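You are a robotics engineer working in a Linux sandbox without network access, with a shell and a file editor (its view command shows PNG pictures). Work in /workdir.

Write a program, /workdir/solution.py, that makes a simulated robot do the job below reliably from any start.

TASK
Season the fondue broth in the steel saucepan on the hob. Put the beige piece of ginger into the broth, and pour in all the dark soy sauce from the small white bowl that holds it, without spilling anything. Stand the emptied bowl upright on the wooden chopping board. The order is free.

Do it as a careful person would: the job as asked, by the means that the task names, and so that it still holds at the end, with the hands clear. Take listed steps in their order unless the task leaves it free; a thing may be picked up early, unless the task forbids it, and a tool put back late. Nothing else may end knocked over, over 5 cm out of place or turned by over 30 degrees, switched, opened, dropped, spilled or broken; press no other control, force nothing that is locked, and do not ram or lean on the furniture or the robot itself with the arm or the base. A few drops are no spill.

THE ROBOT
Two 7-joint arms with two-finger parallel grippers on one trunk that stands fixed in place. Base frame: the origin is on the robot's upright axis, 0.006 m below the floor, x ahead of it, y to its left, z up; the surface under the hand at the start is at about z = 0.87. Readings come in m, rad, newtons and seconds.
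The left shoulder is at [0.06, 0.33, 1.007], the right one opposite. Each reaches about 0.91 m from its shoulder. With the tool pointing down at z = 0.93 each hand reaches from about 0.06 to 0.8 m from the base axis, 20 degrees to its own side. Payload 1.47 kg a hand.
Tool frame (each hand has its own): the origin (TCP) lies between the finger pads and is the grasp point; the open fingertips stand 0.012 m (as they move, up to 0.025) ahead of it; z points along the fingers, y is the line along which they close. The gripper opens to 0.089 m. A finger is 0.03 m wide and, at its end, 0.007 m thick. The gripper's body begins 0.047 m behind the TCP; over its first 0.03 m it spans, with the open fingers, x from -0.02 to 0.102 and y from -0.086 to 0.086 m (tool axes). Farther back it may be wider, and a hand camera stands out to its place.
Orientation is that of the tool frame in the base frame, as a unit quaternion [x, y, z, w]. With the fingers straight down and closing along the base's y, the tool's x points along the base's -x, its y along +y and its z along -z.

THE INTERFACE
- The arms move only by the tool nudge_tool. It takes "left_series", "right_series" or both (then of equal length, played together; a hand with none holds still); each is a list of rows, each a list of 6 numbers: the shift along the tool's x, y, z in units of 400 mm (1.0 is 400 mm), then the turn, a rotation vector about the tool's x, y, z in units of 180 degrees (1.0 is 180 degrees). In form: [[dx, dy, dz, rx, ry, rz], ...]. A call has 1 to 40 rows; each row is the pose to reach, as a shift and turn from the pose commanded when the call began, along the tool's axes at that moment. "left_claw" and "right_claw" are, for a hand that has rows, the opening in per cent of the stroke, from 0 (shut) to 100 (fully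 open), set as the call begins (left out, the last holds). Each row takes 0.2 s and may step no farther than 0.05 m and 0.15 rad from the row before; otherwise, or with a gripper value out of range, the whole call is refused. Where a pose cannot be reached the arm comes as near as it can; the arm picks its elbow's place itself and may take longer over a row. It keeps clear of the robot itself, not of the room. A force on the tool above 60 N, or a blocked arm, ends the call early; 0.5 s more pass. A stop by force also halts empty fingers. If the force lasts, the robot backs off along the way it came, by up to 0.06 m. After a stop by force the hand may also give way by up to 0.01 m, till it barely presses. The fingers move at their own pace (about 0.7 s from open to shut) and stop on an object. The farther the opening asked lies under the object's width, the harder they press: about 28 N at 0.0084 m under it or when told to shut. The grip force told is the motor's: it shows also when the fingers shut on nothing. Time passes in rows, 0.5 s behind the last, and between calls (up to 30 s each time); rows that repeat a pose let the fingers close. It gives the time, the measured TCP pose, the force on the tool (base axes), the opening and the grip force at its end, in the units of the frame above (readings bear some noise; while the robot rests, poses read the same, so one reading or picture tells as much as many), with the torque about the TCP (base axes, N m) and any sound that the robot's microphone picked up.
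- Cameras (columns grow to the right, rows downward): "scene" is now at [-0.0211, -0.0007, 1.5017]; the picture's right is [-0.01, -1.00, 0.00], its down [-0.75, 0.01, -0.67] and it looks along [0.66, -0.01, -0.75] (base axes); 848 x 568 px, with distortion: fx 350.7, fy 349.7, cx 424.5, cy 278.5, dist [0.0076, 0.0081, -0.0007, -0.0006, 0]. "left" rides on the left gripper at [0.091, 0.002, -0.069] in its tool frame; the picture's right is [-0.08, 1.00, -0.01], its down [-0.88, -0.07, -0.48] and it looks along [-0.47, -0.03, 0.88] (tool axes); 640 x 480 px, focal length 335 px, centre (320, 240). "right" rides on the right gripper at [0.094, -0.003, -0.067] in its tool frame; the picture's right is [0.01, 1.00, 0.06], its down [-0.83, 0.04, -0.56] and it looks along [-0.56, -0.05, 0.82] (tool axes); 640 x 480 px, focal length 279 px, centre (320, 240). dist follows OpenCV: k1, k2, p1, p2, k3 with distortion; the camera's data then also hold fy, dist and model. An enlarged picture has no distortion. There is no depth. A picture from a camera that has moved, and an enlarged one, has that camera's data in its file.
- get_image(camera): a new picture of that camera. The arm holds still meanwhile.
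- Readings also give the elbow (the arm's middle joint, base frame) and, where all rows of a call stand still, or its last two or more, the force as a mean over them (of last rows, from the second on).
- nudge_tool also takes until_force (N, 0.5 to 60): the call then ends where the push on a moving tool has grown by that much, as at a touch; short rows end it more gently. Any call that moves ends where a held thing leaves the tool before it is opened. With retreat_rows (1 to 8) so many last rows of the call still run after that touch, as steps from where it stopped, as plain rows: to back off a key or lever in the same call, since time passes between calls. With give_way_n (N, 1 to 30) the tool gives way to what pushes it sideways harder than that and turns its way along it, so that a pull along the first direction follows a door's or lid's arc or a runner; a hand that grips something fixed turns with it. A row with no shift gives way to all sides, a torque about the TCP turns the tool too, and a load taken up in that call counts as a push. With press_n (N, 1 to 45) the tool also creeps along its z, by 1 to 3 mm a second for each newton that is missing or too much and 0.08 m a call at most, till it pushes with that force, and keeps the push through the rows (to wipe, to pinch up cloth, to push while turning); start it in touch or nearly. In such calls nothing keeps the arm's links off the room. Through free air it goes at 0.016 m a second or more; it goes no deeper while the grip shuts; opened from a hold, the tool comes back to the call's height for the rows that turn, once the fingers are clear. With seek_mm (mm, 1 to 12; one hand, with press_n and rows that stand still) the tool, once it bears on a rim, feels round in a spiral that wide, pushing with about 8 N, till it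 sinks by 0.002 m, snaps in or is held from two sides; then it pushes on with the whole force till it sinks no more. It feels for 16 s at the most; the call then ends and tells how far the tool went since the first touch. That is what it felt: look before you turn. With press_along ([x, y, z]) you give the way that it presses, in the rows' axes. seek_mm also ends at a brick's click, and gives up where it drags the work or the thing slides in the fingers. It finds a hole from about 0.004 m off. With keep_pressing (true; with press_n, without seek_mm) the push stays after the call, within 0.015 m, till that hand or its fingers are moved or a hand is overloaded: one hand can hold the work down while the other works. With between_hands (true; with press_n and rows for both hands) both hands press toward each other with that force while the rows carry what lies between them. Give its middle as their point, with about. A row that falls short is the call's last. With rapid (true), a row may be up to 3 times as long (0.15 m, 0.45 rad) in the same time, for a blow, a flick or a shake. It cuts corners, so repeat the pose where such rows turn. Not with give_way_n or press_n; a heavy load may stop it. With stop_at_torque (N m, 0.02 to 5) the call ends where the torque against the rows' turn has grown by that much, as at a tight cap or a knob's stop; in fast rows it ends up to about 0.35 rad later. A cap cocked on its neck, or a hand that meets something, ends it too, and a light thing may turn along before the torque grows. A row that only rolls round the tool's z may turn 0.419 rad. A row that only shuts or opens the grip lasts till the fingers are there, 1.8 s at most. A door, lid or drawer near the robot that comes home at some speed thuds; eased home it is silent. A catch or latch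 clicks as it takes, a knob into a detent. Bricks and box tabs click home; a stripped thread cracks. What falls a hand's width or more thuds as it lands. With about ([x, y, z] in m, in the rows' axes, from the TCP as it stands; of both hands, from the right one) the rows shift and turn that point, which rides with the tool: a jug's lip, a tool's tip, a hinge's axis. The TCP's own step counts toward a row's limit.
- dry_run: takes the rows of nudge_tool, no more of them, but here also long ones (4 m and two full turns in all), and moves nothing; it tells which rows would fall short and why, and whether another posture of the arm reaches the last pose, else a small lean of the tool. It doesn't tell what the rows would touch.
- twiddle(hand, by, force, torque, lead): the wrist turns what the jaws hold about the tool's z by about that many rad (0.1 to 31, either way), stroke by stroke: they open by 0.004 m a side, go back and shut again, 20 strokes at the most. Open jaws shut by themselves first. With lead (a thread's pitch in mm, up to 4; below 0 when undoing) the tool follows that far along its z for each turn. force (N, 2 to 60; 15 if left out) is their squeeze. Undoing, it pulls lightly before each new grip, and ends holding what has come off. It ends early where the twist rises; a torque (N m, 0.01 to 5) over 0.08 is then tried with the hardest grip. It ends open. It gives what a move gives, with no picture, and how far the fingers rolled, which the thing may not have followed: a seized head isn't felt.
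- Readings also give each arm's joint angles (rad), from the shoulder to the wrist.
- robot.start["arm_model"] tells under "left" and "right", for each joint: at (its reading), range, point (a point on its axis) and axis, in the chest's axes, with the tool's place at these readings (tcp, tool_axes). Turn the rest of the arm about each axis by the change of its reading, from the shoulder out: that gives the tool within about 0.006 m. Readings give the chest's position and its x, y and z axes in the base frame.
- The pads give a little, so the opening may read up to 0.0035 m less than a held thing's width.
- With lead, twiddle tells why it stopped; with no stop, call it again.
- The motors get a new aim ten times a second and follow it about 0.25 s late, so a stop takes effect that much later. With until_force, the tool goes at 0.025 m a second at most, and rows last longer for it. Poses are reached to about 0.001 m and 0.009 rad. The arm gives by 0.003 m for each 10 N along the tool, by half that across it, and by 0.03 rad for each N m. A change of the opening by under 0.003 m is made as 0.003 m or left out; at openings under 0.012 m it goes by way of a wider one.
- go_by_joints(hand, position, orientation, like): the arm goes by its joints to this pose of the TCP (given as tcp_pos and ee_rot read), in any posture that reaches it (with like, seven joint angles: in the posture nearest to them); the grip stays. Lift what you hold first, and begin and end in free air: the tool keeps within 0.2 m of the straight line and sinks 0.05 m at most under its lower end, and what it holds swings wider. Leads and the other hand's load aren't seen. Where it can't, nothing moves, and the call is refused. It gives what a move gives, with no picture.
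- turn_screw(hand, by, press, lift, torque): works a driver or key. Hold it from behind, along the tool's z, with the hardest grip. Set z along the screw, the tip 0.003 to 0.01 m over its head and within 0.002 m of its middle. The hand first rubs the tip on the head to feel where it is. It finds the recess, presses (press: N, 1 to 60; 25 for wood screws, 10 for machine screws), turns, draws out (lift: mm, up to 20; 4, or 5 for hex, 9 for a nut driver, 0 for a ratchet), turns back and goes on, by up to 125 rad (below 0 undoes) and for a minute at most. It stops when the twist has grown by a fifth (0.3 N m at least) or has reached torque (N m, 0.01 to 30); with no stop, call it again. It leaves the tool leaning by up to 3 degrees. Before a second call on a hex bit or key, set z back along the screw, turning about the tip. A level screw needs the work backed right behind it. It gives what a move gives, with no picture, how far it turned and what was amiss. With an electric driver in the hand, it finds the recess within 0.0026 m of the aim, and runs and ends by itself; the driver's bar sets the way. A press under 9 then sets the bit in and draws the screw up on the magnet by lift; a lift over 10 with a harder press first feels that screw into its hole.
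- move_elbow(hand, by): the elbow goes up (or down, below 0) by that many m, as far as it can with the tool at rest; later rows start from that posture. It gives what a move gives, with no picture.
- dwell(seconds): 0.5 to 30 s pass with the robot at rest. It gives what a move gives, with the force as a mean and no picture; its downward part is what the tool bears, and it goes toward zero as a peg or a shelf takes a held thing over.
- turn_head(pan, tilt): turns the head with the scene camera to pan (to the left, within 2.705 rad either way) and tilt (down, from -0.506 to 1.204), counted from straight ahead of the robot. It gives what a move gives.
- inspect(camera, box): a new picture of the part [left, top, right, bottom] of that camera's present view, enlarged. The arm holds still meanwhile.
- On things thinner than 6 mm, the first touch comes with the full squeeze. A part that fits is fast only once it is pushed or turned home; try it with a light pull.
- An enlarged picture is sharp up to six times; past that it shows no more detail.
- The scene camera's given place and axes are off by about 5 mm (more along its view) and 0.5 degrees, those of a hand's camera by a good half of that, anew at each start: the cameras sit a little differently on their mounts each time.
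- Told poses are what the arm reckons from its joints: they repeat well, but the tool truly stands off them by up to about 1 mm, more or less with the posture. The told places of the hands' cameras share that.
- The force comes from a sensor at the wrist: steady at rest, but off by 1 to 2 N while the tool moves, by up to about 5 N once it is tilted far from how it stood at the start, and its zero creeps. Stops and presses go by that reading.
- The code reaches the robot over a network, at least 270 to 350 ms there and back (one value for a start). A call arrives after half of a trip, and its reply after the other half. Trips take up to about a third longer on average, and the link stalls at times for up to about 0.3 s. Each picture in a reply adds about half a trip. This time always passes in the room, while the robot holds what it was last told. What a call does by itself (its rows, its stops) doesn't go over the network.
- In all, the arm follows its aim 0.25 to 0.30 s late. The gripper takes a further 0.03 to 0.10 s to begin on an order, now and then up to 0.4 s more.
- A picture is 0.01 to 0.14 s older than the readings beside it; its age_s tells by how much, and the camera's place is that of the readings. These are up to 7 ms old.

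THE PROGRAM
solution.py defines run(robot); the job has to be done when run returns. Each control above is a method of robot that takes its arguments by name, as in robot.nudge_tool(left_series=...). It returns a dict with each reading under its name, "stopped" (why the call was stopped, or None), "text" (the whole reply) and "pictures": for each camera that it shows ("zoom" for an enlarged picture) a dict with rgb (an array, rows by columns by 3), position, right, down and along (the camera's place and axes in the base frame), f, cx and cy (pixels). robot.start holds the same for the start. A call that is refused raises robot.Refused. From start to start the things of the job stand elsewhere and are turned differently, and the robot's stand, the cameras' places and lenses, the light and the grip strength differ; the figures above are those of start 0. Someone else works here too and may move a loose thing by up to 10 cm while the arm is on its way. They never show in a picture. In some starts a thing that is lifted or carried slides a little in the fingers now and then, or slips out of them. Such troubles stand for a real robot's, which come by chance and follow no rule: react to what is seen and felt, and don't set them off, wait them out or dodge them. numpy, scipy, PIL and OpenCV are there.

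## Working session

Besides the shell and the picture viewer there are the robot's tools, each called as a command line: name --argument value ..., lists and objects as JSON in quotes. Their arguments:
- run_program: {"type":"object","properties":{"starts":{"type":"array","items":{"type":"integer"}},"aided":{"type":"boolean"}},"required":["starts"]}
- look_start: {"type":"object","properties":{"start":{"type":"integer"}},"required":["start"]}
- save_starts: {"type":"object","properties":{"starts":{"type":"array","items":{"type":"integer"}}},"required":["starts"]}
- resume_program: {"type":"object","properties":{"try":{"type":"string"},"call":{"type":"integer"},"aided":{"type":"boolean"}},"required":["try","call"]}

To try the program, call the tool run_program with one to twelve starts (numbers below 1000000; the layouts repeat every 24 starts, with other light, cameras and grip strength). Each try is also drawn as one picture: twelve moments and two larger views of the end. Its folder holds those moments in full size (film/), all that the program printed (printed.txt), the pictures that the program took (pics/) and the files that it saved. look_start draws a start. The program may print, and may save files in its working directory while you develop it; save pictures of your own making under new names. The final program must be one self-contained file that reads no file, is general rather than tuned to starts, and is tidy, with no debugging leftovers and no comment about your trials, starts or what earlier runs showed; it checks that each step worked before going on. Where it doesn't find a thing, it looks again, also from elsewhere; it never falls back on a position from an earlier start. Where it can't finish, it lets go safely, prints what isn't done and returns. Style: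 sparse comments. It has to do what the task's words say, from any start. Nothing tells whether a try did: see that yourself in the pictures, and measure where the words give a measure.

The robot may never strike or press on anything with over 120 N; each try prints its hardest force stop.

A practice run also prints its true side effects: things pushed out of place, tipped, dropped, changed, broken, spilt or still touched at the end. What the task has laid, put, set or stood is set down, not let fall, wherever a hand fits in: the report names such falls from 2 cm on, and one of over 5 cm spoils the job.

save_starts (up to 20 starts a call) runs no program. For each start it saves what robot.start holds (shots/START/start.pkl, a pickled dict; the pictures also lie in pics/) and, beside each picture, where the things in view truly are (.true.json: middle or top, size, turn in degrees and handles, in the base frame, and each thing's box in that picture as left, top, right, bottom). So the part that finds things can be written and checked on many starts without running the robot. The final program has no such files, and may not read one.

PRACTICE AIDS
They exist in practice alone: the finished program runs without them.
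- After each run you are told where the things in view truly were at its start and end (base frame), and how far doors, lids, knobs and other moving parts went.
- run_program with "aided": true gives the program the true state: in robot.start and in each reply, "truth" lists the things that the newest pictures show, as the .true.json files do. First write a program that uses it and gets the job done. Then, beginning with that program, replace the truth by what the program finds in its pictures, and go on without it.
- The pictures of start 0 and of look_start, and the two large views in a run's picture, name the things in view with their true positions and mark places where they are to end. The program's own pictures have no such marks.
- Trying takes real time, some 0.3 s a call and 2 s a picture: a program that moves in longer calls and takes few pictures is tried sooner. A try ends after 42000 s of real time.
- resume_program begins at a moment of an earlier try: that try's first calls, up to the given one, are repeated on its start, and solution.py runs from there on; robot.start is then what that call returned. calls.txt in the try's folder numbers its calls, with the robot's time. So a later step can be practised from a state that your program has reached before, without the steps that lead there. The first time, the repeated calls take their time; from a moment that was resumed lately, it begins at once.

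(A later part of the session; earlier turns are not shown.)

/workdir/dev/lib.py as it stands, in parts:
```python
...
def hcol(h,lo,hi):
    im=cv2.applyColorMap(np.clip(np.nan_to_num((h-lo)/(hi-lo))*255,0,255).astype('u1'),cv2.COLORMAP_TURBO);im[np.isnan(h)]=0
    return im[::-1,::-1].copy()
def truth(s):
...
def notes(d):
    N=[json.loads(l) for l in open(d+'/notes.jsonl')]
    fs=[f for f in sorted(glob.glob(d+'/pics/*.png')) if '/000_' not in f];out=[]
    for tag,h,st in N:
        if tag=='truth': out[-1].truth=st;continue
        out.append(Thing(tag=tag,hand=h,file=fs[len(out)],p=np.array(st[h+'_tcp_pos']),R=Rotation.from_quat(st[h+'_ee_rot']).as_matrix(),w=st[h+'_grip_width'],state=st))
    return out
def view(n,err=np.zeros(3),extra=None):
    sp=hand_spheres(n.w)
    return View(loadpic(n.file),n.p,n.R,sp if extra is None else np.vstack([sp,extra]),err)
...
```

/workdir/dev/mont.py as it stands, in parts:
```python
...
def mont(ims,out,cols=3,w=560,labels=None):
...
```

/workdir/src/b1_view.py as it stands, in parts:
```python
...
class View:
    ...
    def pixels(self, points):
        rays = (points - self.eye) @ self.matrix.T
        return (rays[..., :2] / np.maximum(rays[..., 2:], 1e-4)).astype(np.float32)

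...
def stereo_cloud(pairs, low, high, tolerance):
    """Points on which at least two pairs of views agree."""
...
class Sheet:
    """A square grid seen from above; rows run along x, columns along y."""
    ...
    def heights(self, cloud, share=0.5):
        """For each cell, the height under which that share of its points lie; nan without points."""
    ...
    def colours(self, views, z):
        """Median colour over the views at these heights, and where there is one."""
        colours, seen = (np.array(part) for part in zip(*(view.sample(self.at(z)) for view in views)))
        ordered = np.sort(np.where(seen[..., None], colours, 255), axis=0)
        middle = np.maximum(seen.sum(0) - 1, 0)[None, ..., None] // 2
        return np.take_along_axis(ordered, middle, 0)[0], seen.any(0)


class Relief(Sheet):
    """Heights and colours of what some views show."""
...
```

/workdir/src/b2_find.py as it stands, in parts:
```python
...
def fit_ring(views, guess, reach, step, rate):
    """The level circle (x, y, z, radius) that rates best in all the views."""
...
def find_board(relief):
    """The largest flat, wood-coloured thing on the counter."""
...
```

```bash
cd /workdir && cat src/b1_view.py
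```

```text
# ---------------------------------------------------------------- pictures

class View:
    """A hand camera's picture, with the hand and its load masked out."""

    def __init__(self, picture, tcp, tool, spheres, mount_error):
        self.rgb = np.ascontiguousarray(picture["rgb"])
        self.tcp, self.tool, self.f = tcp, tool, picture["f"]
        self.eye = picture["position"] + tool @ mount_error
        axes = np.array([picture["right"], picture["down"], picture["along"]], float)
        lens = np.array([[self.f, 0, picture["cx"] - 0.5], [0, self.f, picture["cy"] - 0.5], [0, 0, 1]])
        self.matrix = lens @ axes
        self.free = np.ones(self.rgb.shape[:2], np.uint8)
        for centre, radius in zip(tcp + spheres[:, :3] @ tool.T, spheres[:, 3]):
            across = np.linalg.svd([centre - self.eye])[2][1:]
            outline = centre + (1.25 * radius + 0.003) * circle(12)[:, :2] @ across
            if ((outline - self.eye) @ axes[2]).min() > 0.01:
                cv2.fillConvexPoly(self.free, self.pixels(outline).astype(np.int32), 0)

    def pixels(self, points):
        rays = (points - self.eye) @ self.matrix.T
        return (rays[..., :2] / np.maximum(rays[..., 2:], 1e-4)).astype(np.float32)

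    def sample(self, points):
        """Colours at a 2-D array of points in the room, and whether each is in sight."""
        pixels = self.pixels(points)
        return (cv2.remap(self.rgb, pixels, None, cv2.INTER_LINEAR, borderMode=cv2.BORDER_REPLICATE),
                cv2.remap(self.free, pixels, None, cv2.INTER_NEAREST) > 0)

    def contrast(self, measure, inner, outer, cap):
        """By how much a colour measure is higher at the inner points than at the outer ones."""
        (first, seen), (second, seen_too) = self.sample(inner), self.sample(outer)
        return np.tanh((measure(first) - measure(second)) / cap), seen & seen_too


def logs(rgb):
    return np.log(np.asarray(rgb, np.float32) + 8)


def whiteness(rgb):
    return logs(rgb.min(-1))


def warmth(rgb):
    return logs(rgb[..., 0]) - logs(rgb[..., 2])


def maximise(score, guess, reach, step):
    """Coarse-to-fine grid search; score rates many parameter sets at once."""
    best, reach, step = (np.array(values, float) for values in (guess, reach, step))
    for _ in range(4):
        counts = np.round(reach / step).astype(int)
        trials = best + step * np.array(list(product(*(range(-n, n + 1) for n in counts))))
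        scores = np.concatenate([score(part) for part in np.array_split(trials, len(trials) // 4000 + 1)])
        best, reach, step = trials[scores.argmax()], np.minimum(reach, step), step / 2
    return best, scores.max()


def mount_error(views, width):
    """How far the camera sits off its told place, from the outline of the open finger pads."""
    tip, run = fingertip(width), np.linspace(0, 1, 10)[:, None]
    inside, outside = width / 2, width / 2 + 0.007
    edges = [((-0.016, inside, tip - 0.002), (-0.016, inside, tip - 0.03), (-1, -1, 0)),
             ((-0.014, inside, tip), (0.014, inside, tip), (0, -1, 1)),
             ((0.016, inside + 0.001, tip), (0.016, outside - 0.001, tip), (1, 0, 1)),
             ((0.016, outside, tip - 0.001), (0.016, outside, tip - 0.011), (1, 1, 0))]
    points = np.vstack([a + run * np.subtract(b, a) for a, b, _ in edges])
    outward = 0.0004 * np.repeat([edge[2] for edge in edges], len(run), axis=0)
    points, outward = (np.vstack([half, half * [1, -1, 1]]) for half in (points, outward))

    def score(errors):
        sides = [points + sign * outward - errors[:, None] for sign in (1, -1)]
        steps = [view.contrast(whiteness, *(view.tcp + side @ view.tool.T for side in sides), 0.5)[0] for view in views]
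        return np.abs(steps).mean((0, 2))

    return maximise(score, np.zeros(3), [0.012] * 3, [0.0012] * 3)[0]


def pair_cloud(first, second, low, high):
    """Points between two heights, by stereo matching of two views from above."""
    base = second.eye - first.eye
    length = np.linalg.norm(base)
    across = np.cross(base, UP) / np.linalg.norm(np.cross(base, UP))
    axes = np.array([base / length, across, np.cross(base / length, across)])
    least, most = (int(first.f * length / (first.eye[2] - z)) for z in (low, high))
    count = (most - least) // 16 * 16 + 16
    columns, rows = np.meshgrid(np.arange(-380 - least - count, 380), np.arange(-380, 380))
    rays = np.dstack([columns / first.f, rows / first.f, np.ones(rows.shape)]) @ axes
    (left, left_seen), (right, right_seen) = (view.sample(view.eye + rays) for view in (first, second))
    matcher = cv2.StereoSGBM_create(least, count, 5, P1=200, P2=1600, disp12MaxDiff=1, preFilterCap=31,
                                    uniquenessRatio=8, speckleWindowSize=60, speckleRange=1,
                                    mode=cv2.STEREO_SGBM_MODE_HH)
    disparity = matcher.compute(left, right) / 16
    row, column = np.nonzero(left_seen & (disparity > least) & (disparity < most))
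    disparity = disparity[row, column]
    good = right_seen[row, (column - disparity).astype(int)]
    return (first.eye + rays[row, column] * (first.f * length / disparity)[:, None])[good]


def stereo_cloud(pairs, low, high, tolerance):
    """Points on which at least two pairs of views agree."""
    clouds = [pair_cloud(*pair, low, high) for pair in pairs]
    agreed = []
    for i, cloud in enumerate(clouds):
        others = cKDTree(np.vstack(clouds[:i] + clouds[i + 1:]), balanced_tree=False)
        agreed.append(cloud[np.isfinite(others.query(cloud, [3], distance_upper_bound=tolerance)[0][:, 0])])
    return np.vstack(agreed)


class Sheet:
    """A square grid seen from above; rows run along x, columns along y."""

    def __init__(self, centre, reach, cell):
        self.cell, self.size = cell, int(2 * reach / cell) + 1
        self.corner = np.array(centre[:2]) - reach
        self.xy = self.corner + cell * np.moveaxis(np.indices((self.size, self.size)), 0, -1)

    def at(self, z):
        return np.dstack([self.xy, np.broadcast_to(z, self.xy.shape[:2])])

    def heights(self, cloud, share=0.5):
        """For each cell, the height under which that share of its points lie; nan without points."""
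        cells = np.round((cloud[:, :2] - self.corner) / self.cell).astype(int)
        inside = ((cells >= 0) & (cells < self.size)).all(1)
        keys, z = cells[inside] @ [self.size, 1], cloud[inside, 2]
        order = np.lexsort([z, keys])
        keys, first, count = np.unique(keys[order], return_index=True, return_counts=True)
        heights = np.full(self.size ** 2, np.nan)
        heights[keys] = np.where(count > 1, z[order][first + (share * (count - 1)).astype(int)], np.nan)
        return heights.reshape(self.size, self.size)

    def radii(self, reach):
        """Distances from the middle of a filter kernel."""
        steps = self.cell * np.arange(-int(reach / self.cell), int(reach / self.cell) + 1)
        return np.hypot(*np.meshgrid(steps, steps))

    def ring_mean(self, values, inner, outer):
        ring = (self.radii(outer) >= inner) & (self.radii(outer) <= outer)
        return cv2.filter2D(values.astype(np.float32), -1, ring / ring.sum())

    def colours(self, views, z):
        """Median colour over the views at these heights, and where there is one."""
        colours, seen = (np.array(part) for part in zip(*(view.sample(self.at(z)) for view in views)))
        ordered = np.sort(np.where(seen[..., None], colours, 255), axis=0)
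        middle = np.maximum(seen.sum(0) - 1, 0)[None, ..., None] // 2
        return np.take_along_axis(ordered, middle, 0)[0], seen.any(0)


class Relief(Sheet):
    """Heights and colours of what some views show."""

    def __init__(self, views, cloud, centre, reach, cell):
        super().__init__(centre, reach, cell)
        heights = self.heights(cloud)
        distance, nearest = ndimage.distance_transform_edt(np.isnan(heights), cell, return_indices=True)
        self.views, self.z, self.known = views, heights[tuple(nearest)], distance < 0.006
        self.rgb = self.colours(views, self.z)[0]
        tops = self.at(self.heights(cloud, 0.85))
        self.tops = tops[np.isfinite(heights)]
```

```bash
cd /workdir && cat src/b2_find.py
```

```text
# ---------------------------------------------------------------- finding things

def usual_height(heights, band=0.004):
    """The most common height."""
    heights = np.sort(heights)
    ends = np.searchsorted(heights, heights + band)
    first = np.argmax(ends - np.arange(len(heights)))
    return np.median(heights[first:ends[first]])


def blobs(mask):
    labels, count = ndimage.label(mask)
    sizes = np.bincount(labels.ravel())[1:]
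    return (labels == i + 1 for i in np.argsort(-sizes))


def fit_ring(views, guess, reach, step, rate):
    """The level circle (x, y, z, radius) that rates best in all the views."""
    spokes = circle(48)

    def score(rings):
        total, count = 0, 0
        for view in views:
            values, seen = rate(view, rings[:, None, :3] + rings[:, None, 3:] * spokes, spokes)
            total, count = total + (values * seen).sum(1), count + seen.sum(1)
        return total / np.maximum(count, 0.3 * len(spokes) * len(views))

    return maximise(score, guess, reach, [step] * 4)


def find_board(relief):
    """The largest flat, wood-coloured thing on the counter."""
    counter = usual_height(relief.z[relief.known & (relief.xy[..., 0] > 0.35)])
    warm = warmth(relief.rgb)
    warm -= np.median(warm[relief.known & (np.abs(relief.z - counter) < 0.004)])
    wood = (warm > 0.25) & (relief.rgb[..., 0] > 0.95 * relief.rgb[..., 1]) & (np.abs(relief.z - counter - 0.022) < 0.016)
    for blob in blobs(ndimage.binary_opening(ndimage.binary_closing(wood & relief.known), iterations=2)):
        middle, size, angle = cv2.minAreaRect(relief.xy[blob].astype(np.float32))
        if min(size) > 0.15:
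            return Thing(centre=np.r_[middle, usual_height(relief.z[blob])], half=np.array(size) / 2,
                         axes=level(np.radians([angle, angle + 90]))[:, :2], counter=counter)
    return None


def board_margin(board, points):
    """How far inside the board's edges the points are."""
    return (board.half - np.abs((points[..., :2] - board.centre[:2]) @ board.axes.T)).min(-1)


def support(board, points):
    """Height of the surface under the points."""
    return np.where(board_margin(board, points) > -0.004, board.centre[2], board.counter)


def rate_pan_rim(view, points, spokes):
    """The rim is a narrow band of bright steel."""
    outer, seen = view.contrast(whiteness, points, points + 0.005 * spokes, 0.7)
    inner, seen_too = view.contrast(whiteness, points, points - 0.005 * spokes, 0.7)
    return (outer + inner) / 2, seen & seen_too


def measure_pan(views, guess, reach):
    """Rim and broth level of the pan near a guess (x, y, z, radius); None if it isn't there."""
    rim, quality = fit_ring(views, guess, reach, 0.003, rate_pan_rim)

    def rate_broth(view, points, spokes):
        values, seen = view.contrast(warmth, points - 0.0015 * spokes, points + 0.0015 * spokes, 0.5)
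        crossing = points + (view.eye - points) * (rim[2] - points[..., 2:]) / (view.eye[2] - points[..., 2:])
        return values, seen & (apart(crossing, rim) < rim[3] - 0.008)

    broth = fit_ring(views, rim - [0, 0, 0.04, PAN_LIP], [0, 0, 0.026, 0], 0.002, rate_broth)[0]
    log('pan', rim, quality, broth)
    return Thing(centre=rim[:3], radius=rim[3], broth=broth[2]) if quality > 0.25 else None


def find_pan(relief, counter):
    """A raised ring with brown broth in it."""
    raised = relief.known & (np.abs(relief.z - counter - 0.1) < 0.04)
    warm = warmth(relief.colours(relief.views, counter + 0.06)[0])
    score = (relief.ring_mean(raised, 0.08, 0.098) - relief.ring_mean(raised, 0.11, 0.125)
             + np.clip(relief.ring_mean(warm - np.median(warm), 0, 0.06), 0, 0.6))
    log('pan score', score.max())
    if score.max() < 1.0:
        return None
    middle = relief.xy.reshape(-1, 2)[score.argmax()]
    top = np.median(relief.z[raised & (np.abs(apart(relief.xy, middle) - 0.09) < 0.01)])
    return measure_pan(relief.views, [*middle, top, 0.09], [0.009] * 4)


def rate_bowl_rim(view, points, spokes):
    """The rim is whiter than what lies around it."""
    pixel = np.linalg.norm(points[0, 0] - view.eye) / view.f
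    return view.contrast(whiteness, points - 1.5 * pixel * spokes, points + 1.5 * pixel * spokes, 0.6)


def sauce_share(view, centre, radius, axes=np.eye(3)):
    """The share of the bowl's opening that shows pooled dark sauce; single drops don't count."""
    sheet = Sheet(np.zeros(2), radius, 0.001)
    colours, seen = view.sample(centre + sheet.at(0) @ axes.T)
    out = apart(sheet.xy, np.zeros(2)) / radius
    wall, middle = seen & (out > 0.75) & (out < 0.97), seen & (out < 0.9)
    if wall.sum() < 100:
        return 0.0
    white = whiteness(colours)
    dark = middle & (white < np.percentile(white[wall], 70) - 0.85)
    return ndimage.binary_opening(dark, sheet.radii(0.004) <= 0.004).sum() / middle.sum()


def find_bowls(sheet, views, board):
    """Small white rings standing level on the board or the counter, the clearest first."""
    guesses = []
    for top in np.array([board.centre[2], board.counter]) + 1.05 * BOWL_RADIUS:
        colours, seen = sheet.colours(views, top)
        white = np.where(seen, whiteness(colours), np.nan)
        rim, around = ([ndimage.shift(white, np.round(size * BOWL_RADIUS * spoke[:2] / sheet.cell), order=0, cval=np.nan)
                        for spoke in circle(24)] for size in (0.88, 1.15))
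        score = np.nan_to_num(np.tanh(np.subtract(rim, around) / 0.4)).mean(0)
        for _ in range(2):
            guesses.append(sheet.at(top).reshape(-1, 3)[score.argmax()])
            score[apart(sheet.xy, guesses[-1]) < 0.04] = -1
    bowls = []
    for guess in guesses:
        rim, quality = fit_ring(views, [*guess, BOWL_RADIUS], [0.006, 0.006, 0.01, 0.002], 0.002, rate_bowl_rim)
        height = rim[2] - support(board, rim)
        if quality > 0.5 and 0.02 < height < 0.052:
            sauce = np.percentile([sauce_share(view, rim[:3], rim[3]) for view in views], 75)
            bowls.append(Thing(centre=rim[:3], radius=rim[3], height=height, sauce=sauce, quality=quality))
    return sorted(bowls, key=lambda bowl: -bowl.quality)


def bowl_in_hand(view, bowl, lean):
    """How the held bowl sits: its rim's middle in the tool frame, its tilt toward one finger, its sauce."""
    spokes = circle(64)
    level_axes = axes_of(make_pose(UP, 0, lean)).T

    def score(trials):
        axes = view.tool @ level_axes @ Rotation.from_euler("x", trials[:, 3:]).as_matrix()
        outward = spokes @ axes.transpose(0, 2, 1)
        centres = view.tcp + trials[:, None, :3] @ (view.tool @ level_axes).T
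        return rate_bowl_rim(view, centres + bowl.radius * outward, outward)[0].mean(1)

    best, quality = maximise(score, np.zeros(4), [0.018, 0, 0.018, 0.48], [0.001, 1, 0.002, 0.06])
    middle = level_axes @ best[:3]
    axes = view.tool @ level_axes @ Rotation.from_euler("x", best[3]).as_matrix()
    sauce = sauce_share(view, view.tcp + view.tool @ middle, bowl.radius, axes)
    log('in hand', best, quality, sauce)
    return Thing(lean=lean, middle=middle, tilt=best[3], sauce=sauce) if quality > 0.2 else None


def tint(rgb):
    """Red over green, green over blue and brightness, all as logarithms."""
    return logs(rgb) @ np.array([[1, 0, 0], [-1, 1, 1], [0, -1, 0]])


def find_gingers(relief, board, wood):
    """Thumb-sized lumps that are a little yellower than the wood, the likeliest first."""
    rise = relief.z - support(board, relief.xy)
    redness, yellowness, brightness = np.moveaxis(tint(relief.rgb) - wood, -1, 0)
    beige = (np.abs(redness + 0.06) < 0.11) & (np.abs(yellowness - 0.09) < 0.23) & (brightness > -0.65)
    lump = relief.known & (rise > 0.007) & (rise < 0.05) & beige
    lump = ndimage.binary_opening(ndimage.binary_fill_holes(lump), relief.radii(0.005) <= 0.005)
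    gingers = []
    for blob in blobs(lump):
        area = blob.sum() * relief.cell ** 2
        if area < 3e-4:
            break
        points = relief.at(relief.z)[blob]
        extents = np.ptp(points @ circle(36).T, axis=0)
        height = np.percentile(rise[blob], 95)
        doubt = np.linalg.norm([np.log(area / 9e-4) / 0.5, (extents.max() - 0.044) / 0.01,
                                min(height - 0.019, 0) / 0.005, (np.median(redness[blob]) + 0.07) / 0.05,
                                (np.median(yellowness[blob]) - 0.05) / 0.09])
        around = relief.known & (np.abs(apart(relief.xy, points.mean(0)) - 0.035) < 0.01) & (np.abs(rise) < 0.009)
        if doubt < 3 and around.any():
            foot = support(board, points.mean(0)) + usual_height(rise[around])
            gingers.append(Thing(centre=points.mean(0), points=points, width=extents.min(), foot=foot, doubt=doubt))
    return sorted(gingers, key=lambda ginger: ginger.doubt + 2 * (board_margin(board, ginger.centre) < 0))


def likeness(relief, view, centre):
    """How well a new view shows what the relief has around a place (1 is the same)."""
    colours, seen = view.sample(relief.at(relief.z))
    patch = ndimage.binary_erosion(seen, iterations=3) & (apart(relief.xy, centre) < 0.03)
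    if patch.sum() < 200:
        return 0.0
    old, new = (ndimage.gaussian_filter(green, 1) - ndimage.gaussian_filter(green, 6)
                for green in (logs(relief.rgb[..., 1]), logs(np.where(seen, colours[..., 1], relief.rgb[..., 1]))))
    return np.corrcoef(old[patch], new[patch])[0, 1]


def floating_area(views, pan):
    """Size of the largest pale patch on the broth that all views agree on, unlike glare and steam."""
    sheet = Sheet(pan.centre, pan.radius, 0.0015)
    surface = apart(sheet.xy, pan.centre) < pan.radius - 0.014
    pale = surface.copy()
    for view in views:
        colours, seen = view.sample(sheet.at(pan.broth + 0.004))
        shade = tint(colours)
        redness, _, brightness = np.moveaxis(shade - np.median(shade[surface & seen], axis=0), -1, 0)
        pale &= (brightness > 0.25) & (redness < -0.08)
    return next(blobs(ndimage.binary_opening(pale)), np.zeros(1)).sum() * sheet.cell ** 2
```

```bash
cd /workdir && cat src/c_plan.py
```

```text
# ---------------------------------------------------------------- planning

def shortfall(value, wanted):
    """0 where a margin is as wanted, 1 where it is gone, more beyond."""
    return np.maximum(1 - value / wanted, 0) ** 2


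def pan_distance(points, pan):
    """Distance to the pan's wall and to the broth in it."""
    out = apart(points, pan.centre) - pan.radius
    wall = np.hypot(np.maximum(np.abs(out) - 0.004, 0), np.maximum(points[..., 2] - pan.centre[2], 0))
    return np.where(out < 0, np.minimum(wall, points[..., 2] - pan.broth + 0.02), wall)


def bowl_spheres(bowl, lean):
    """The bowl as spheres in the frame of a tool that holds it across the rim."""
    ring = level(np.arange(12) * np.pi / 6)
    centres = np.vstack([ring * (bowl.radius - 0.005) - 0.003 * UP,
                         ring * 0.6 * bowl.radius - (bowl.height - 0.01) * UP])
    return np.c_[centres @ axes_of(make_pose(UP, 0, lean)), np.full(24, 0.008)]


def pouring_path(bowl, pan, lean, slant, heading, inset):
    """Poses that tip the bowl over a lip, slant off straight ahead, kept above one spot in the pan."""
    tilts = np.radians(np.linspace(0, POUR_TILT, 15))
    upright = axes_of(make_pose(UP, 0, lean))
    gravity = (np.sin(tilts)[:, None] * level(slant) - np.cos(tilts)[:, None] * UP) @ upright
    path = np.zeros((len(tilts), 6))
    path[:, 3] = heading
    path[:, 4] = np.arccos(gravity[:, 2])
    path[:, 5] = np.arctan2(gravity[:, 1], -gravity[:, 0])
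    lip = bowl.radius * level(slant) @ upright
    path[:, :3] = pan.centre - inset * level(heading) - axes_of(path) @ lip
    # Whatever is not well inside the rim has to stay above it, and so above the pan's handle.
    spheres = np.vstack([hand_spheres(2 * bowl.radius), bowl_spheres(bowl, lean)])
    centres = placed(spheres, path)
    inside = pan.radius - 0.02 - apart(centres, pan.centre) - spheres[:, 3]
    floor = pan.centre[2] + 0.015 - np.clip(inside, 0, 0.02)
    rise = np.maximum((floor + spheres[:, 3] - centres[..., 2]).max(1), 0.005)
    rise[0] = max(rise[0], bowl.height + 0.025)
    path[:, 2] += rise
    return path


class Planner:
    """Chooses poses within reach that keep clear of what has been seen."""

    def __init__(self, start):
        self.arms = {hand: Arm(start, hand) for hand in SIDE}
        self.obstacles = cKDTree(np.zeros((1, 3)))
        self.pan = None

    def gap(self, centres, radii):
        distance = np.minimum(self.obstacles.query(centres, distance_upper_bound=0.14)[0], 0.14)
        if self.pan:
            distance = np.minimum(distance, pan_distance(centres, self.pan))
        return (distance - radii).min(-1)

    def cost(self, hand, paths, spheres, margin=0.02):
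        """Risk of each path; 1 and more means a touch or a pose out of reach."""
        paths = np.asarray(paths)
        poses, arm = paths.reshape(-1, 6), self.arms[hand]
        joints, reserve = arm.solve(poses)
        risks = [0.5 * shortfall(reserve, 0.04) + np.where(reserve < 0.006, 20 - 100 * reserve, 0),
                 2 * shortfall(self.gap(*arm.links(joints)), 0.04),
                 shortfall(self.gap(placed(spheres, poses), spheres[:, 3]), margin)]
        return sum(risk.reshape(paths.shape[:2]).max(1) for risk in risks)

    def ranked(self, hand, options, spheres, margin=0.02):
        """Options (extra cost, path), the best first."""
        extras, paths = zip(*options)
        costs = self.cost(hand, paths, spheres, margin) + extras
        return [Thing(cost=costs[i], path=np.array(paths[i])) for i in np.argsort(costs)]

    def route(self, hand, start, goal, spheres):
        """Waypoints up, across and down, no higher than needed."""
        options = []
        for lift in np.arange(0, 0.3, 0.02):
            across = np.linspace(start, goal, 16)
            across[:, 2] = max(start[2], goal[2]) + lift
            options.append((lift, across))
        options.append((-0.01, np.linspace(start, goal, 16)))
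        across = self.ranked(hand, options, spheres, 0.025)[0].path
        return [across[0], across[-1], goal]

    def bowl_grasps(self, hand, bowl, lean):
        ahead = self.arms[hand].heading_to(bowl.centre)
        options = []
        for turn in np.radians(np.arange(-60, 61, 7.5)):
            pose = make_pose(bowl.centre - 0.002 * UP, ahead + turn, lean)
            options.append((0.15 * turn ** 2, [shifted(pose, rise * UP) for rise in (0.06, 0.03, 0)]))
        return self.ranked(hand, options, hand_spheres(STROKE), 0.012)

    def pours(self, hand, bowl, lean):
        ahead = self.arms[hand].heading_to(self.pan.centre)
        options = []
        for slant, turn, inset in product(np.radians([-36, -26, 26, 36]), np.radians([-30, -15, 0, 15, 30]),
                                          (0, 0.015, 0.03)):
            extra = 0.5 * abs(slant) + 0.2 * turn ** 2 + 300 * inset ** 2
            options.append((extra, pouring_path(bowl, self.pan, lean, slant, ahead + turn, inset)))
        return self.ranked(hand, options, hand_spheres(2 * bowl.radius), 0.015)

    def ginger_grasps(self, hand, ginger):
        ahead = self.arms[hand].heading_to(ginger.centre)
        grasps = []
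        for turn in np.radians(np.arange(-110, 111, 10)):
            across = level(ahead + turn + np.pi / 2)
            extent = (ginger.points - ginger.centre) @ across
            width = np.ptp(extent)
            middle = ginger.centre + across * (extent.max() + extent.min()) / 2
            opening = min(width + 0.02, STROKE)
            options = []
            for lean in np.radians([0, 12, 24, 36]):
                middle[2] = ginger.foot + 0.003 + fingertip(width) * np.cos(lean) + 0.015 * np.sin(lean)
                pose = make_pose(middle - 0.012 * np.sin(lean) * level(ahead + turn), ahead + turn, lean)
                extra = 60 * (width - ginger.width) + lean ** 2 + 0.03 * turn ** 2
                options.append((extra, [shifted(pose, rise * UP) for rise in (0.05, 0.025, 0)]))
            grasp = self.ranked(hand, options, hand_spheres(opening), 0.008)[0]
            grasp.width, grasp.opening = width, opening
            grasps.append(grasp)
        return sorted(grasps, key=lambda grasp: grasp.cost)

    def dips(self, hand, width):
        """Ways down into the pan that end with the fingertips just over the broth."""
        pan = self.pan
        ahead = self.arms[hand].heading_to(pan.centre)
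        options = []
        for lean, turn, inset in product(np.radians([10, 20, 30, 38, 46]), np.radians([-50, -25, 0, 25, 50]),
                                         (0, 0.012, 0.024, 0.036)):
            pose = make_pose(pan.centre - inset * level(ahead + turn), ahead + turn, lean)
            low = pan.broth + 0.006 + fingertip(width) * np.cos(lean) + 0.015 * np.sin(lean) - pan.centre[2]
            extra = 0.2 * lean ** 2 + 0.1 * turn ** 2 + inset
            options.append((extra, [shifted(pose, rise * UP) for rise in np.linspace(0.06, low, 4)]))
        return self.ranked(hand, options, hand_spheres(width + 0.015))
```

```bash
cd /workdir && cat src/x_aided.py; cat src/z_debug.py; cat dev/lib.py; cat dev/t9.py; cat dev/mont.py
```

```text
class Job:
    def __init__(self, robot):
        self.robot = robot
        self.state = robot.start
        self.plan = Planner(robot.start)
        self.pose = {}

    def rows(self, hand, poses):
        here = np.array(self.state[hand + "_tcp_pos"])
        axes = Rotation.from_quat(self.state[hand + "_ee_rot"]).as_matrix()
        turns = Rotation.from_matrix(axes.T @ axes_of(poses)).as_rotvec()
        return np.c_[(poses[:, :3] - here) @ axes / 0.4, turns / np.pi].tolist()

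    def move(self, hand, path, speed=0.2, spin=0.65, opening=None, **options):
        poses = resample([self.pose[hand], *path], 0.2 * speed, 0.2 * spin, ease=True)
        if opening is not None:
            options[hand + "_claw"] = float(np.clip(100 * opening / STROKE, 0, 100))
        for part in np.array_split(poses, (len(poses) + 39) // 40):
            self.state = self.robot.nudge_tool(**{hand + "_series": self.rows(hand, part)}, **options)
            self.pose[hand] = part[-1]
            q, res = self.plan.arms[hand].solve(part[-1:])
            log('move', hand, part[-1], len(part), 'err', 1000 * (self.state[hand + '_tcp_pos'] - part[-1, :3]), 'w', self.state[hand + '_grip_width'], self.state[hand + '_force'], self.state['stopped'])
            log('    q', np.array(self.state[hand + '_joint angles']), q[0], res, [l for l in self.state['text'].split('\n') if not l.startswith(('left', 'right', 'chest', 'head'))])
            if self.state["stopped"]:
                self.pose[hand][:3] = self.state[hand + "_tcp_pos"]
                return self.state["stopped"]

    def travel(self, hand, goal, spheres, **kw):
        return self.move(hand, self.plan.route(hand, self.pose[hand], goal, spheres), **kw)

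    def pic(self, cam, tag=''):
        r = self.robot.get_image(camera=cam)
        note(tag, cam, self.state)
        for t in r.get('truth', []):
            self.T[t['name']] = t
            if t['name'] in ('ginger piece', 'small sauce bowl'):
                log('   truth', {k: v for k, v in t.items() if k not in ('box', 'size')})
        sp = hand_spheres(self.state[cam + '_grip_width'])
        note('truth', cam, {k: self.T[k] for k in ('ginger piece', 'small sauce bowl', 'saucepan')})
        return View(r['pictures'][cam], placed(sp, self.pose[cam]), sp[:, 3] + 0.002)

    def look(self, hand, p, z, tag):
        h = self.plan.arms[hand].heading_to(p)
        base = make_pose([p[0], p[1], z + 0.12] - 0.045 * level(h), h, self.pitch[hand])
        for d in (0.025 * level(h + np.pi / 2), -0.025 * level(h + np.pi / 2), -0.045 * level(h)):
            self.travel(hand, shifted(base, d), hand_spheres(STROKE), opening=STROKE)
            self.pic(hand, tag)

    def run(self):
        robot = self.robot
        self.T = T = {t['name']: t for t in robot.start['truth']}
        self.pitch = {h: float(np.arccos(-robot.start['pictures'][h]['along'][2])) for h in SIDE}
        V = []
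        for hand, side in SIDE.items():
            self.pose[hand] = p = make_pose([0.36, 0.25 * side, 1.3], 0, 0.42)
            self.state = robot.go_by_joints(hand=hand, position=p[:3].tolist(), orientation=Rotation.from_matrix(axes_of(p)).as_quat().tolist(), like=self.plan.arms[hand].solve(p[None])[0][0].tolist())
        park = {h: make_pose([0.34, 0.42 * s, 1.28], 0.3 * s, 0.42) for h, s in SIDE.items()}
        for hand, side in SIDE.items():
            for i, x in enumerate(np.linspace(0.38, 0.62, 5)):
                self.move(hand, [make_pose([x, (0.25 - 0.04 * (i % 2)) * side, 1.3], 0, self.pitch[hand])])
                V.append(self.pic(hand, 'survey'))
            self.move(hand, [park[hand]])
        t = T['saucepan']; r = t['size'][1] / 2
        c = np.array(t['centre']) - (t['size'][0] / 2 - r) * level(np.radians(t['yaw'])); c[2] = t['foot_top_z'][1] - 0.003
        self.plan.pan = pan = Thing(centre=c, radius=r - 0.003, broth=c[2] - 0.034)
        zb = T['chopping board']['top'][2]
        cl = stereo_cloud([(V[i], V[i + 1]) for i in (0, 1, 2, 3, 5, 6, 7, 8)], 0.75, 1.17, 0.005)
        S = Sheet([0.6, 0], 0.7, 0.005); P = S.at(S.heights(cl, 0.8)).reshape(-1, 3)
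        P = P[(P[:, 2] > zb + 0.008) & (P[:, 0] > 0.25) & (apart(P, pan.centre) > pan.radius + 0.025) & (apart(P, T['ginger piece']['centre']) > 0.04) & (apart(P, T['small sauce bowl']['centre']) > 0.05)]
        self.plan.obstacles = cKDTree(np.vstack([(P - d * UP)[P[:, 2] - d > zb] for d in np.arange(0, 0.3, 0.015)]))
        def ginger():
            t = T['ginger piece']; a = np.arange(36) * np.pi / 18; y = np.radians(t['yaw'])
            return Thing(centre=np.array(t['centre']), foot=t['foot_top_z'][0], width=t['size'][1], points=t['centre'] + np.outer(np.cos(a), level(y)) * t['size'][0] / 2 + np.outer(np.sin(a), level(y + np.pi / 2)) * t['size'][1] / 2)
        def bowl():
            t = T['small sauce bowl']
            return Thing(centre=np.r_[t['centre'][:2], t['foot_top_z'][1]], radius=t['size'][1] / 2, height=t['size'][2])
        b = bowl()
        cs = {(h, l): (self.plan.bowl_grasps(h, b, l)[0].cost, self.plan.pours(h, b, l)[0].cost, (l - 0.95) ** 2) for h in SIDE for l in (0.65, 0.8, 0.95, 1.05)}
        log(cs); h2, lean = min(cs, key=lambda h: sum(cs[h]))
        hand = h2
        self.look(hand, b.centre, zb, 'bowl')
        b = bowl(); gr = self.plan.bowl_grasps(hand, b, lean)[0]
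        self.travel(hand, gr.path[0], hand_spheres(STROKE))
        self.pic(hand, 'prebowl')
        self.move(hand, [gr.path[-1]], speed=0.03, until_force=5)
        self.pic(hand, 'atbowl')
        self.move(hand, [self.pose[hand]], opening=2 * b.radius - 0.012)
        self.move(hand, [gr.path[0]], speed=0.06)
        self.pic(hand, 'heldbowl')
        sp = np.vstack([hand_spheres(2 * b.radius), bowl_spheres(b, lean)])
        po = self.plan.pours(hand, b, lean)[0]
        log(po.path)
        self.travel(hand, po.path[0], sp, speed=0.1)
        self.pic(hand, 'overpan')
        log(robot.dry_run(**{hand + '_series': self.rows(hand, po.path)})['text'])
        self.move(hand, po.path[:5], spin=0.5)
        self.move(hand, po.path[5:12], spin=0.25)
        self.move(hand, po.path[12:], spin=0.4)
        robot.dwell(seconds=2)
        self.move(hand, po.path[::-1])
        self.pic(hand, 'emptied')
        self.travel(hand, gr.path[0], sp)
        self.move(hand, [shifted(gr.path[-1], -0.004 * UP)], speed=0.03, until_force=4)
        self.move(hand, [self.pose[hand]], opening=STROKE)
        self.move(hand, [gr.path[0]], speed=0.08)
        self.pic(hand, 'setdown')
        g = ginger()
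        cs = {h: (self.plan.ginger_grasps(h, g)[0].cost, self.plan.dips(h, g.width)[0].cost) for h in SIDE}
        log(cs); h2 = min(cs, key=lambda h: 5 * cs[h][0] + cs[h][1])
        if h2 != hand:
            self.travel(hand, park[hand], hand_spheres(STROKE))
        hand = h2
        self.look(hand, g.centre, zb, 'ginger')
        if sum(cs[hand]) < 10:
            g = ginger(); gr = self.plan.ginger_grasps(hand, g)[0]
            self.travel(hand, gr.path[0], hand_spheres(gr.opening), opening=gr.opening)
            self.pic(hand, 'preginger')
            self.move(hand, [gr.path[-1]], speed=0.03, until_force=5)
            self.move(hand, [self.pose[hand]], opening=0)
            self.move(hand, [gr.path[0]], speed=0.08)
            self.pic(hand, 'heldginger')
            d = self.plan.dips(hand, gr.width)[0]
            self.travel(hand, d.path[0], hand_spheres(gr.opening))
            self.pic(hand, 'overpan')
            self.move(hand, [d.path[-1]], speed=0.08)
            self.move(hand, [self.pose[hand]], opening=gr.width + 0.015)
            self.move(hand, [d.path[0]], speed=0.08)
            self.pic(hand, 'dropped')
        self.travel(hand, park[hand], hand_spheres(STROKE))


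def run(robot):
    Job(robot).run()


np.set_printoptions(precision=3, suppress=True, linewidth=200, legacy='1.25')
def log(*a):
    with open('log.txt', 'a') as f:
        print(*a, file=f)
def note(tag, hand, state):
    import json
    with open('notes.jsonl', 'a') as f:
        print(json.dumps([tag, hand, {k: v for k, v in state.items() if k not in ('text', 'pictures', 'truth', 'arm_model')}]), file=f)
import sys,json,glob,pickle,time,re,os
import numpy as np,cv2
from mont import mont
for f in sorted(glob.glob('/workdir/src/[a-d]*.py')): exec(compile(open(f).read(),f,'exec'))
np.set_printoptions(precision=3,suppress=True,linewidth=200,legacy='1.25')
def log(*a): pass
def loadpic(f):
    p=json.load(open(f[:-4]+'.json'));p['rgb']=cv2.imread(f)[...,::-1].copy();return p
def cam(p): return np.array(p['position']),np.array([p['right'],p['down'],p['along']]).T
def oldview(f,width=0.089):
    s=int(re.search(r'start(\d+)',f).group(1));h=f[:-4].split('_')[-1]
    st=pickle.load(open(f'/workdir/shots/{s}/start.pkl','rb'))
    c0,C0=cam(st['pictures'][h]);p=loadpic(f);c,C=cam(p)
    R0=Rotation.from_quat(st[h+'_ee_rot']).as_matrix();sp=hand_spheres(width)
    cen=(st[h+'_tcp_pos']+sp[:,:3]@R0.T-c0)@C0@C.T+c
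    return View(p,cen,sp[:,3])
def hcol(h,lo,hi):
    im=cv2.applyColorMap(np.clip(np.nan_to_num((h-lo)/(hi-lo))*255,0,255).astype('u1'),cv2.COLORMAP_TURBO);im[np.isnan(h)]=0
    return im[::-1,::-1].copy()
def truth(s):
    T={}
    for k in (s%24,s%24+24):
        for f in glob.glob(f'/workdir/shots/{k}/pics/*.true.json'):
            for t in json.load(open(f))['things']: T[t['name']]=t
    t=T['saucepan'];r=t['size'][1]/2
    c=np.array(t['centre'])-(t['size'][0]/2-r)*level(np.radians(t['yaw']));c[2]=t['foot_top_z'][1]
    T['pan']=np.r_[c,r]
    t=T['small sauce bowl'];T['bowl']=np.r_[t['centre'][:2],t['foot_top_z'][1],np.mean(t['size'][:2])/2]
    T['ginger']=np.array(T['ginger piece']['centre']);T['board']=np.array(T['chopping board']['top'])
    return T
def notes(d):
    N=[json.loads(l) for l in open(d+'/notes.jsonl')]
    fs=[f for f in sorted(glob.glob(d+'/pics/*.png')) if '/000_' not in f];out=[]
    for tag,h,st in N:
        if tag=='truth': out[-1].truth=st;continue
        out.append(Thing(tag=tag,hand=h,file=fs[len(out)],p=np.array(st[h+'_tcp_pos']),R=Rotation.from_quat(st[h+'_ee_rot']).as_matrix(),w=st[h+'_grip_width'],state=st))
    return out
def view(n,err=np.zeros(3),extra=None):
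    sp=hand_spheres(n.w)
    return View(loadpic(n.file),n.p,n.R,sp if extra is None else np.vstack([sp,extra]),err)
def snum(d): return int(re.search(r'start(\d+)',d).group(1))
from lib import *
import lib
mm=lambda v:np.round(1000*np.asarray(v)).astype(int);Q=[]
lib.log=lambda *a:Q.append(a)
for d in sorted(glob.glob('../runs/006*')):
    N=notes(d);T=truth(snum(d));E,c=pickle.load(open('cache/'+os.path.basename(d),'rb'))
    V=[view(n,E[n.hand]) for n in N if n.tag=='survey'];t=time.time()
    R=Relief(V,c,[0.6,0],0.7,0.005);B=find_board(R);P=find_pan(R,B.counter)
    o=f'{snum(d)} ps{Q[-2][1]:.2f}'
    bs=find_bowls(Sheet(B.centre,0.45,0.002),V,B)
    o+=' B'+''.join(f"({mm(apart(b.centre,T['bowl']))} q{b.quality:.2f} s{b.sauce:.2f})" for b in bs)
    W=[view(n,E[n.hand]) for n in N if n.tag=='bowl']
    bs=find_bowls(Sheet(bs[0].centre,0.15,0.002),W,B);b=bs[0]
    o+=' b'+''.join(f"({mm(apart(b.centre,T['bowl']))} q{b.quality:.2f} s{b.sauce:.2f})" for b in bs)
    wood={}
    o+=' G'
    for h,U in (('left',V[:5]),('right',V[5:])):
        R=Relief(U,c,B.centre,0.45,0.0025);wood[h]=np.median(tint(R.rgb)[(board_margin(B,R.xy)>0.01)&(abs(R.z-B.centre[2])<0.004)&R.colours(U,R.z)[1]],0)
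        o+=h[0]+''.join(f"({mm(apart(g.centre,T['ginger']))} {g.doubt:.1f})" for g in find_gingers(R,B,wood[h]))
    M=[n for n in N if n.tag=='ginger'];U=[view(n,E[n.hand]) for n in M];zb=B.centre[2]
    R=Relief(U,stereo_cloud([(U[i],U[i-1]) for i in range(3)],zb-0.04,zb+0.09,0.0015),T['ginger'],0.15,0.0015)
    gs=find_gingers(R,B,wood[M[0].hand])
    o+=' g'+''.join(f"({mm(apart(g.centre,T['ginger']))} {g.doubt:.1f} w{mm(g.width)} f{mm(g.foot-T['board'][2])})" for g in gs)+'\n     '
    for n in N:
        if n.tag=='preginger': o+=f' like {likeness(R,view(n,E[n.hand]),gs[0].centre):.2f}'
        if n.tag=='overpan':
            p=measure_pan([view(n,E[n.hand],np.array([[0,0,0,0.028]]) if n.w>0.055 else np.array([[0,0,0.015,0.02]]))],[*P.centre,P.radius],[0.11,0.11,0.003,0])
            o+=f" P{mm(Q[-1][1][:3]-T['pan'][:3])} q{Q[-1][2]:.2f} br{mm(T['pan'][2]-Q[-1][3][2])}"
        if n.tag in('heldbowl','emptied'):
            bowl_in_hand(View(loadpic(n.file),n.p,n.R,np.zeros((0,4)),E[n.hand]),b,np.arccos(-n.R[2,2]));q=Q[-1]
            o+=f" H{mm(q[1][[0,2]])} {np.degrees(q[1][3]):.0f}/{n.truth['small sauce bowl']['tilt']} q{q[2]:.2f} s{q[3]:.2f}"
        if n.tag=='dropped': o+=f' fl {1e6*floating_area([view(n,E[n.hand])],p or P):.0f}'
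    print(o)
import cv2,numpy as np,sys
def mont(ims,out,cols=3,w=560,labels=None):
    ims=[cv2.imread(i) if isinstance(i,str) else i for i in ims]
    ims=[cv2.cvtColor(i,cv2.COLOR_GRAY2BGR) if i.ndim==2 else i for i in ims]
    ims=[cv2.resize(i,(w,int(i.shape[0]*w/i.shape[1])),interpolation=cv2.INTER_AREA if i.shape[1]>w else cv2.INTER_CUBIC) for i in ims]
    h=max(i.shape[0] for i in ims)
    ims=[np.pad(i,((0,h-i.shape[0]),(0,0),(0,0))) for i in ims]
    if labels:
        for i,l in zip(ims,labels): cv2.putText(i,str(l),(3,14),0,0.45,(0,255,255),1)
    while len(ims)%cols: ims.append(np.zeros_like(ims[0]))
    cv2.imwrite(out,np.vstack([np.hstack(ims[i:i+cols]) for i in range(0,len(ims),cols)]))
if __name__=='__main__':
    mont(sys.argv[3:],'/workdir/dev/v.png',int(sys.argv[1]),int(sys.argv[2]))
```

```bash
cd /workdir/dev && sed -e "s#sorted(glob.glob('../runs/006\*'))#['../runs/006_start'+a for a in sys.argv[1:]]#" -e "s#bs=find_bowls(Sheet(bs\[0\].centre,0.15,0.002),W,B);b=bs\[0\]#print(o);bs=find_bowls(Sheet(T['bowl'],0.15,0.002),W,B);b=bs[0]#" t9.py > t9b.py && time python t9b.py 19 22 24 3 5 6
```

```text
19 ps1.42 B(496 q0.87 s0.08)(490 q0.79 s0.04)(3 q0.78 s0.53)(3 q0.75 s0.54)
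19 ps1.42 B(496 q0.87 s0.08)(490 q0.79 s0.04)(3 q0.78 s0.53)(3 q0.75 s0.54) b(1 q0.91 s0.52)(2 q0.79 s0.51) Gl(1 1.1)(204 2.8)r(231 1.9)(204 2.7) g(2 0.9 w35 f-3)
      H[ 3 -3] 3/0 q0.56 s0.55 P[  8  -2 -13] q0.53 br53 H[ 3 -4] 2/8 q0.60 s0.16 like 0.82 P[  2  -1 -12] q0.62 br43 fl 796
22 ps1.44 B
22 ps1.44 B b(2 q0.90 s0.52)(1 q0.90 s0.53) Gl(5 1.4)(61 1.7)(94 2.6)(128 3.0)(248 1.9)(503 2.2)(262 2.2)(486 2.9)(499 3.0)r(5 1.4)(253 2.4) g(4 0.8 w33 f-2)
      H[ 3 -7] -1/0 q0.80 s0.50 P[  1   1 -11] q0.59 br43 H[ 3 -6] 3/1 q0.77 s0.00 like 0.63 P[ 1 -1 -9] q0.73 br42 fl 745
24 ps1.51 B(2 q0.81 s0.47)(523 q0.62 s0.00)
24 ps1.51 B(2 q0.81 s0.47)(523 q0.62 s0.00) b(0 q0.92 s0.53) Gl(3 1.5)(259 2.2)(395 2.1)r(3 1.6) g(4 1.5 w38 f-3)
      H[ 1 -3] -3/2 q0.68 s0.47 P[ 0  0 -7] q0.59 br44 H[ 1 -4] -3/1 q0.73 s0.00 like 0.90 P[ 1  0 -7] q0.66 br42 fl 846
3 ps1.51 B(3 q0.84 s0.52)(4 q0.77 s0.52)(508 q0.67 s0.00)(502 q0.60 s0.00)
3 ps1.51 B(3 q0.84 s0.52)(4 q0.77 s0.52)(508 q0.67 s0.00)(502 q0.60 s0.00) b(1 q0.89 s0.52) Gl(8 1.4)(209 2.8)(156 2.4)r(7 1.4)(152 2.6)(521 2.9) g(3 1.1 w35 f-3)
      H[ 3 -1] -1/0 q0.87 s0.50 P[  3  -1 -12] q0.65 br46 H[ 2 -2] 3/1 q0.82 s0.00 like 0.98 P[  0  -2 -13] q0.66 br44 fl 1094
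5 ps1.54 B(4 q0.82 s0.51)(4 q0.82 s0.51)(576 q0.64 s0.09)(568 q0.57 s0.09)
5 ps1.54 B(4 q0.82 s0.51)(4 q0.82 s0.51)(576 q0.64 s0.09)(568 q0.57 s0.09) b(2 q0.91 s0.52)(3 q0.91 s0.52) Gl(187 2.0)r(4 1.0)(187 2.1) g(3 1.1 w33 f-2)
      H[ 3 -5] 1/1 q0.70 s0.50 P[  2   1 -10] q0.51 br42 H[ 2 -7] 17/17 q0.74 s0.00 like 0.84 P[  3   1 -11] q0.63 br42 fl 812
6 ps1.47 B(2 q0.87 s0.50)(533 q0.76 s0.02)(527 q0.64 s0.01)
6 ps1.47 B(2 q0.87 s0.50)(533 q0.76 s0.02)(527 q0.64 s0.01) b(1 q0.90 s0.52)(1 q0.87 s0.52) Gl(2 1.4)(194 2.6)(206 2.7)r(2 1.4)(193 2.4)(373 2.9) g(3 1.3 w36 f-1)
      H[ 2 -6] 3/0 q0.65 s0.49 P[ 1 -2 -9] q0.67 br40 H[ 2 -6] 4/0 q0.68 s0.00 like 0.84 P[ 1  0 -8] q0.72 br36 fl 853
real	0m30.762s
user	0m30.176s
sys	0m1.513s
```

```bash
cd /workdir/dev && cat > t10.py <<'E'
from lib import *
d='../runs/006_start22';N=notes(d);T=truth(22);E,c=pickle.load(open('cache/'+os.path.basename(d),'rb'))
V=[view(n,E[n.hand]) for n in N if n.tag=='survey']
ims=[]
print(T['bowl'],E)
for v in V:
    p=v.pixels(T['bowl'][:3]).astype(int);im=np.pad(v.rgb[...,::-1]//np.where(v.free,1,2)[...,None].astype('u1'),((400,400),(400,400),(0,0)))
    p=np.clip(p,-300,700)+400
    ims.append(im[p[1]-50:p[1]+50,p[0]-50:p[0]+50].copy())
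R=Relief(V,c,[0.6,0],0.7,0.005);B=find_board(R);print(B)
S=Sheet(T['bowl'],0.1,0.002);ims.append(S.colours(V,B.centre[2]+0.035)[0][::-1,::-1,::-1].copy())
print(fit_ring(V,T['bowl'],[0.006,0.006,0.01,0.002],0.002,rate_bowl_rim))
for n in notes('../runs/006_start19'):
    if n.tag in('heldbowl','emptied'): ims.append(cv2.imread(n.file)[80:480,120:520])
mont(ims,'v.png',5,300)
E
python t10.py
```

```text
[ 0.729 -0.252  0.917  0.033] {'left': array([0.002, 0.002, 0.   ]), 'right': array([ 0.003, -0.001, -0.002])}
namespace(centre=array([ 0.656, -0.348,  0.881]), half=array([0.201, 0.135]), axes=array([[ 0.144,  0.99 ],
       [-0.99 ,  0.144]]), counter=0.867330014705658)
(array([ 0.733, -0.252,  0.908,  0.035]), 0.4823182741800944)
```

View /workdir/dev/v.png

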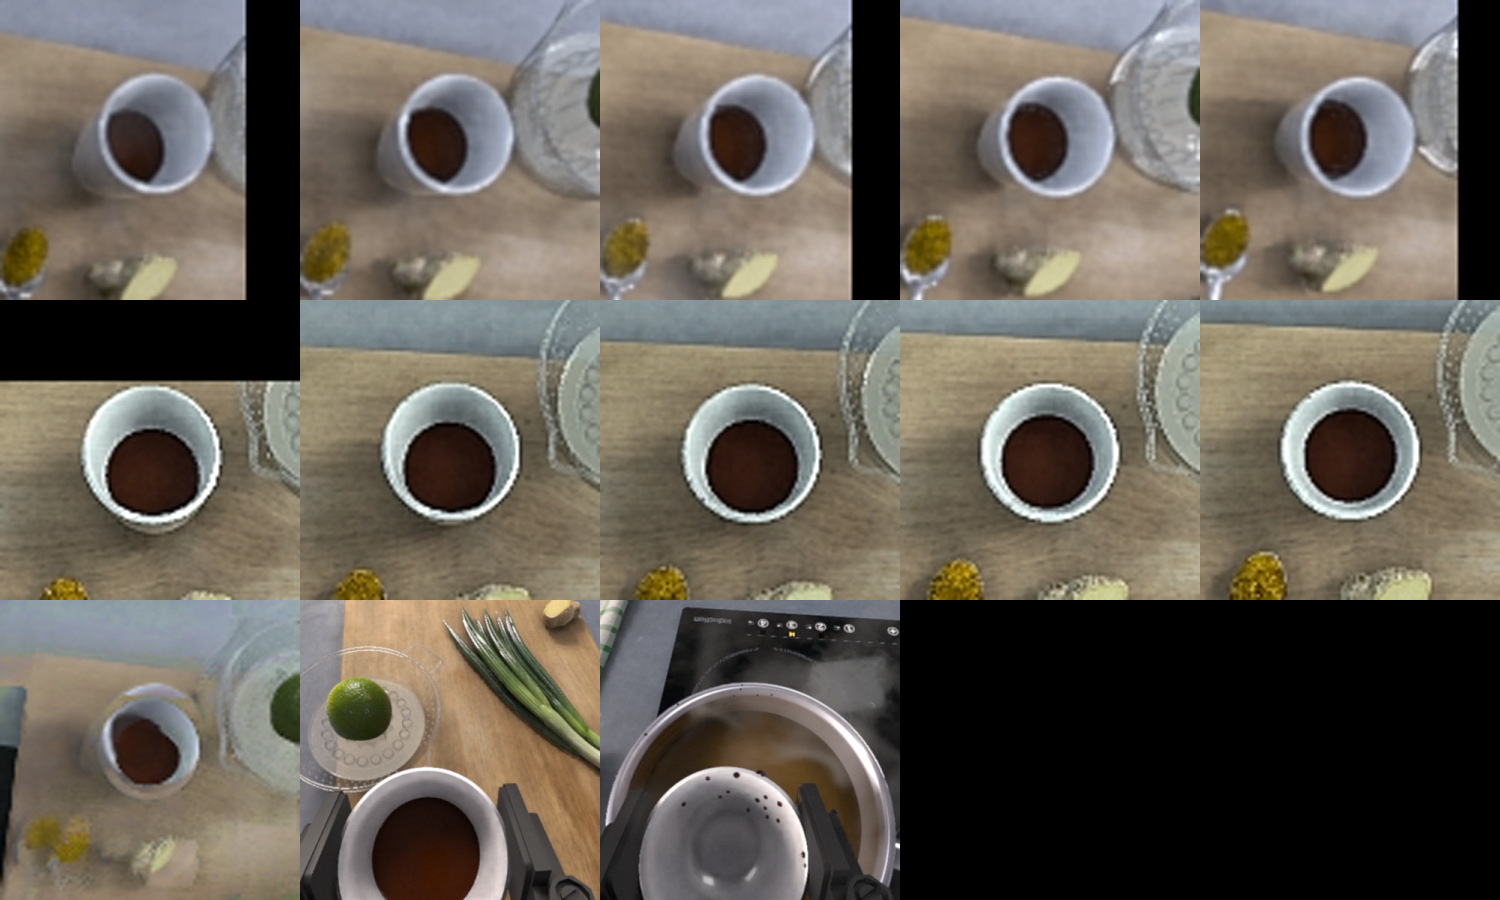

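```bash
cd /workdir/dev && cat > t11.py <<'E'
from lib import *
ims=[]
for s in (22,19,3,10,5,13):
    d=f'../runs/006_start{s}';N=notes(d);T=truth(s);E,c=pickle.load(open('cache/'+os.path.basename(d),'rb'))
    zb=T['board'][2]
    V=[view(n,E[n.hand]) for n in N if n.tag=='survey']
    U=[view(n,E[n.hand]) for n in N if n.tag=='bowl']
    t=time.time();cl=stereo_cloud([(U[i],U[i-1]) for i in range(3)],zb-0.04,zb+0.09,0.0015);print(time.time()-t)
    R=Relief(U,cl,T['bowl'],0.15,0.0015)
    S=Sheet(T['bowl'],0.15,0.005)
    ims+=[R.rgb[::-1,::-1,::-1].copy(),hcol(R.heights(cl,0.85),zb-0.025,zb+0.09),hcol(S.heights(c,0.85),zb-0.025,zb+0.09)]
mont(ims,'v.png',6,300)
E
python t11.py
```

```text
1.1182491779327393
1.2224905490875244
1.1822659969329834
1.0466396808624268
0.9160842895507812
1.0825748443603516
```

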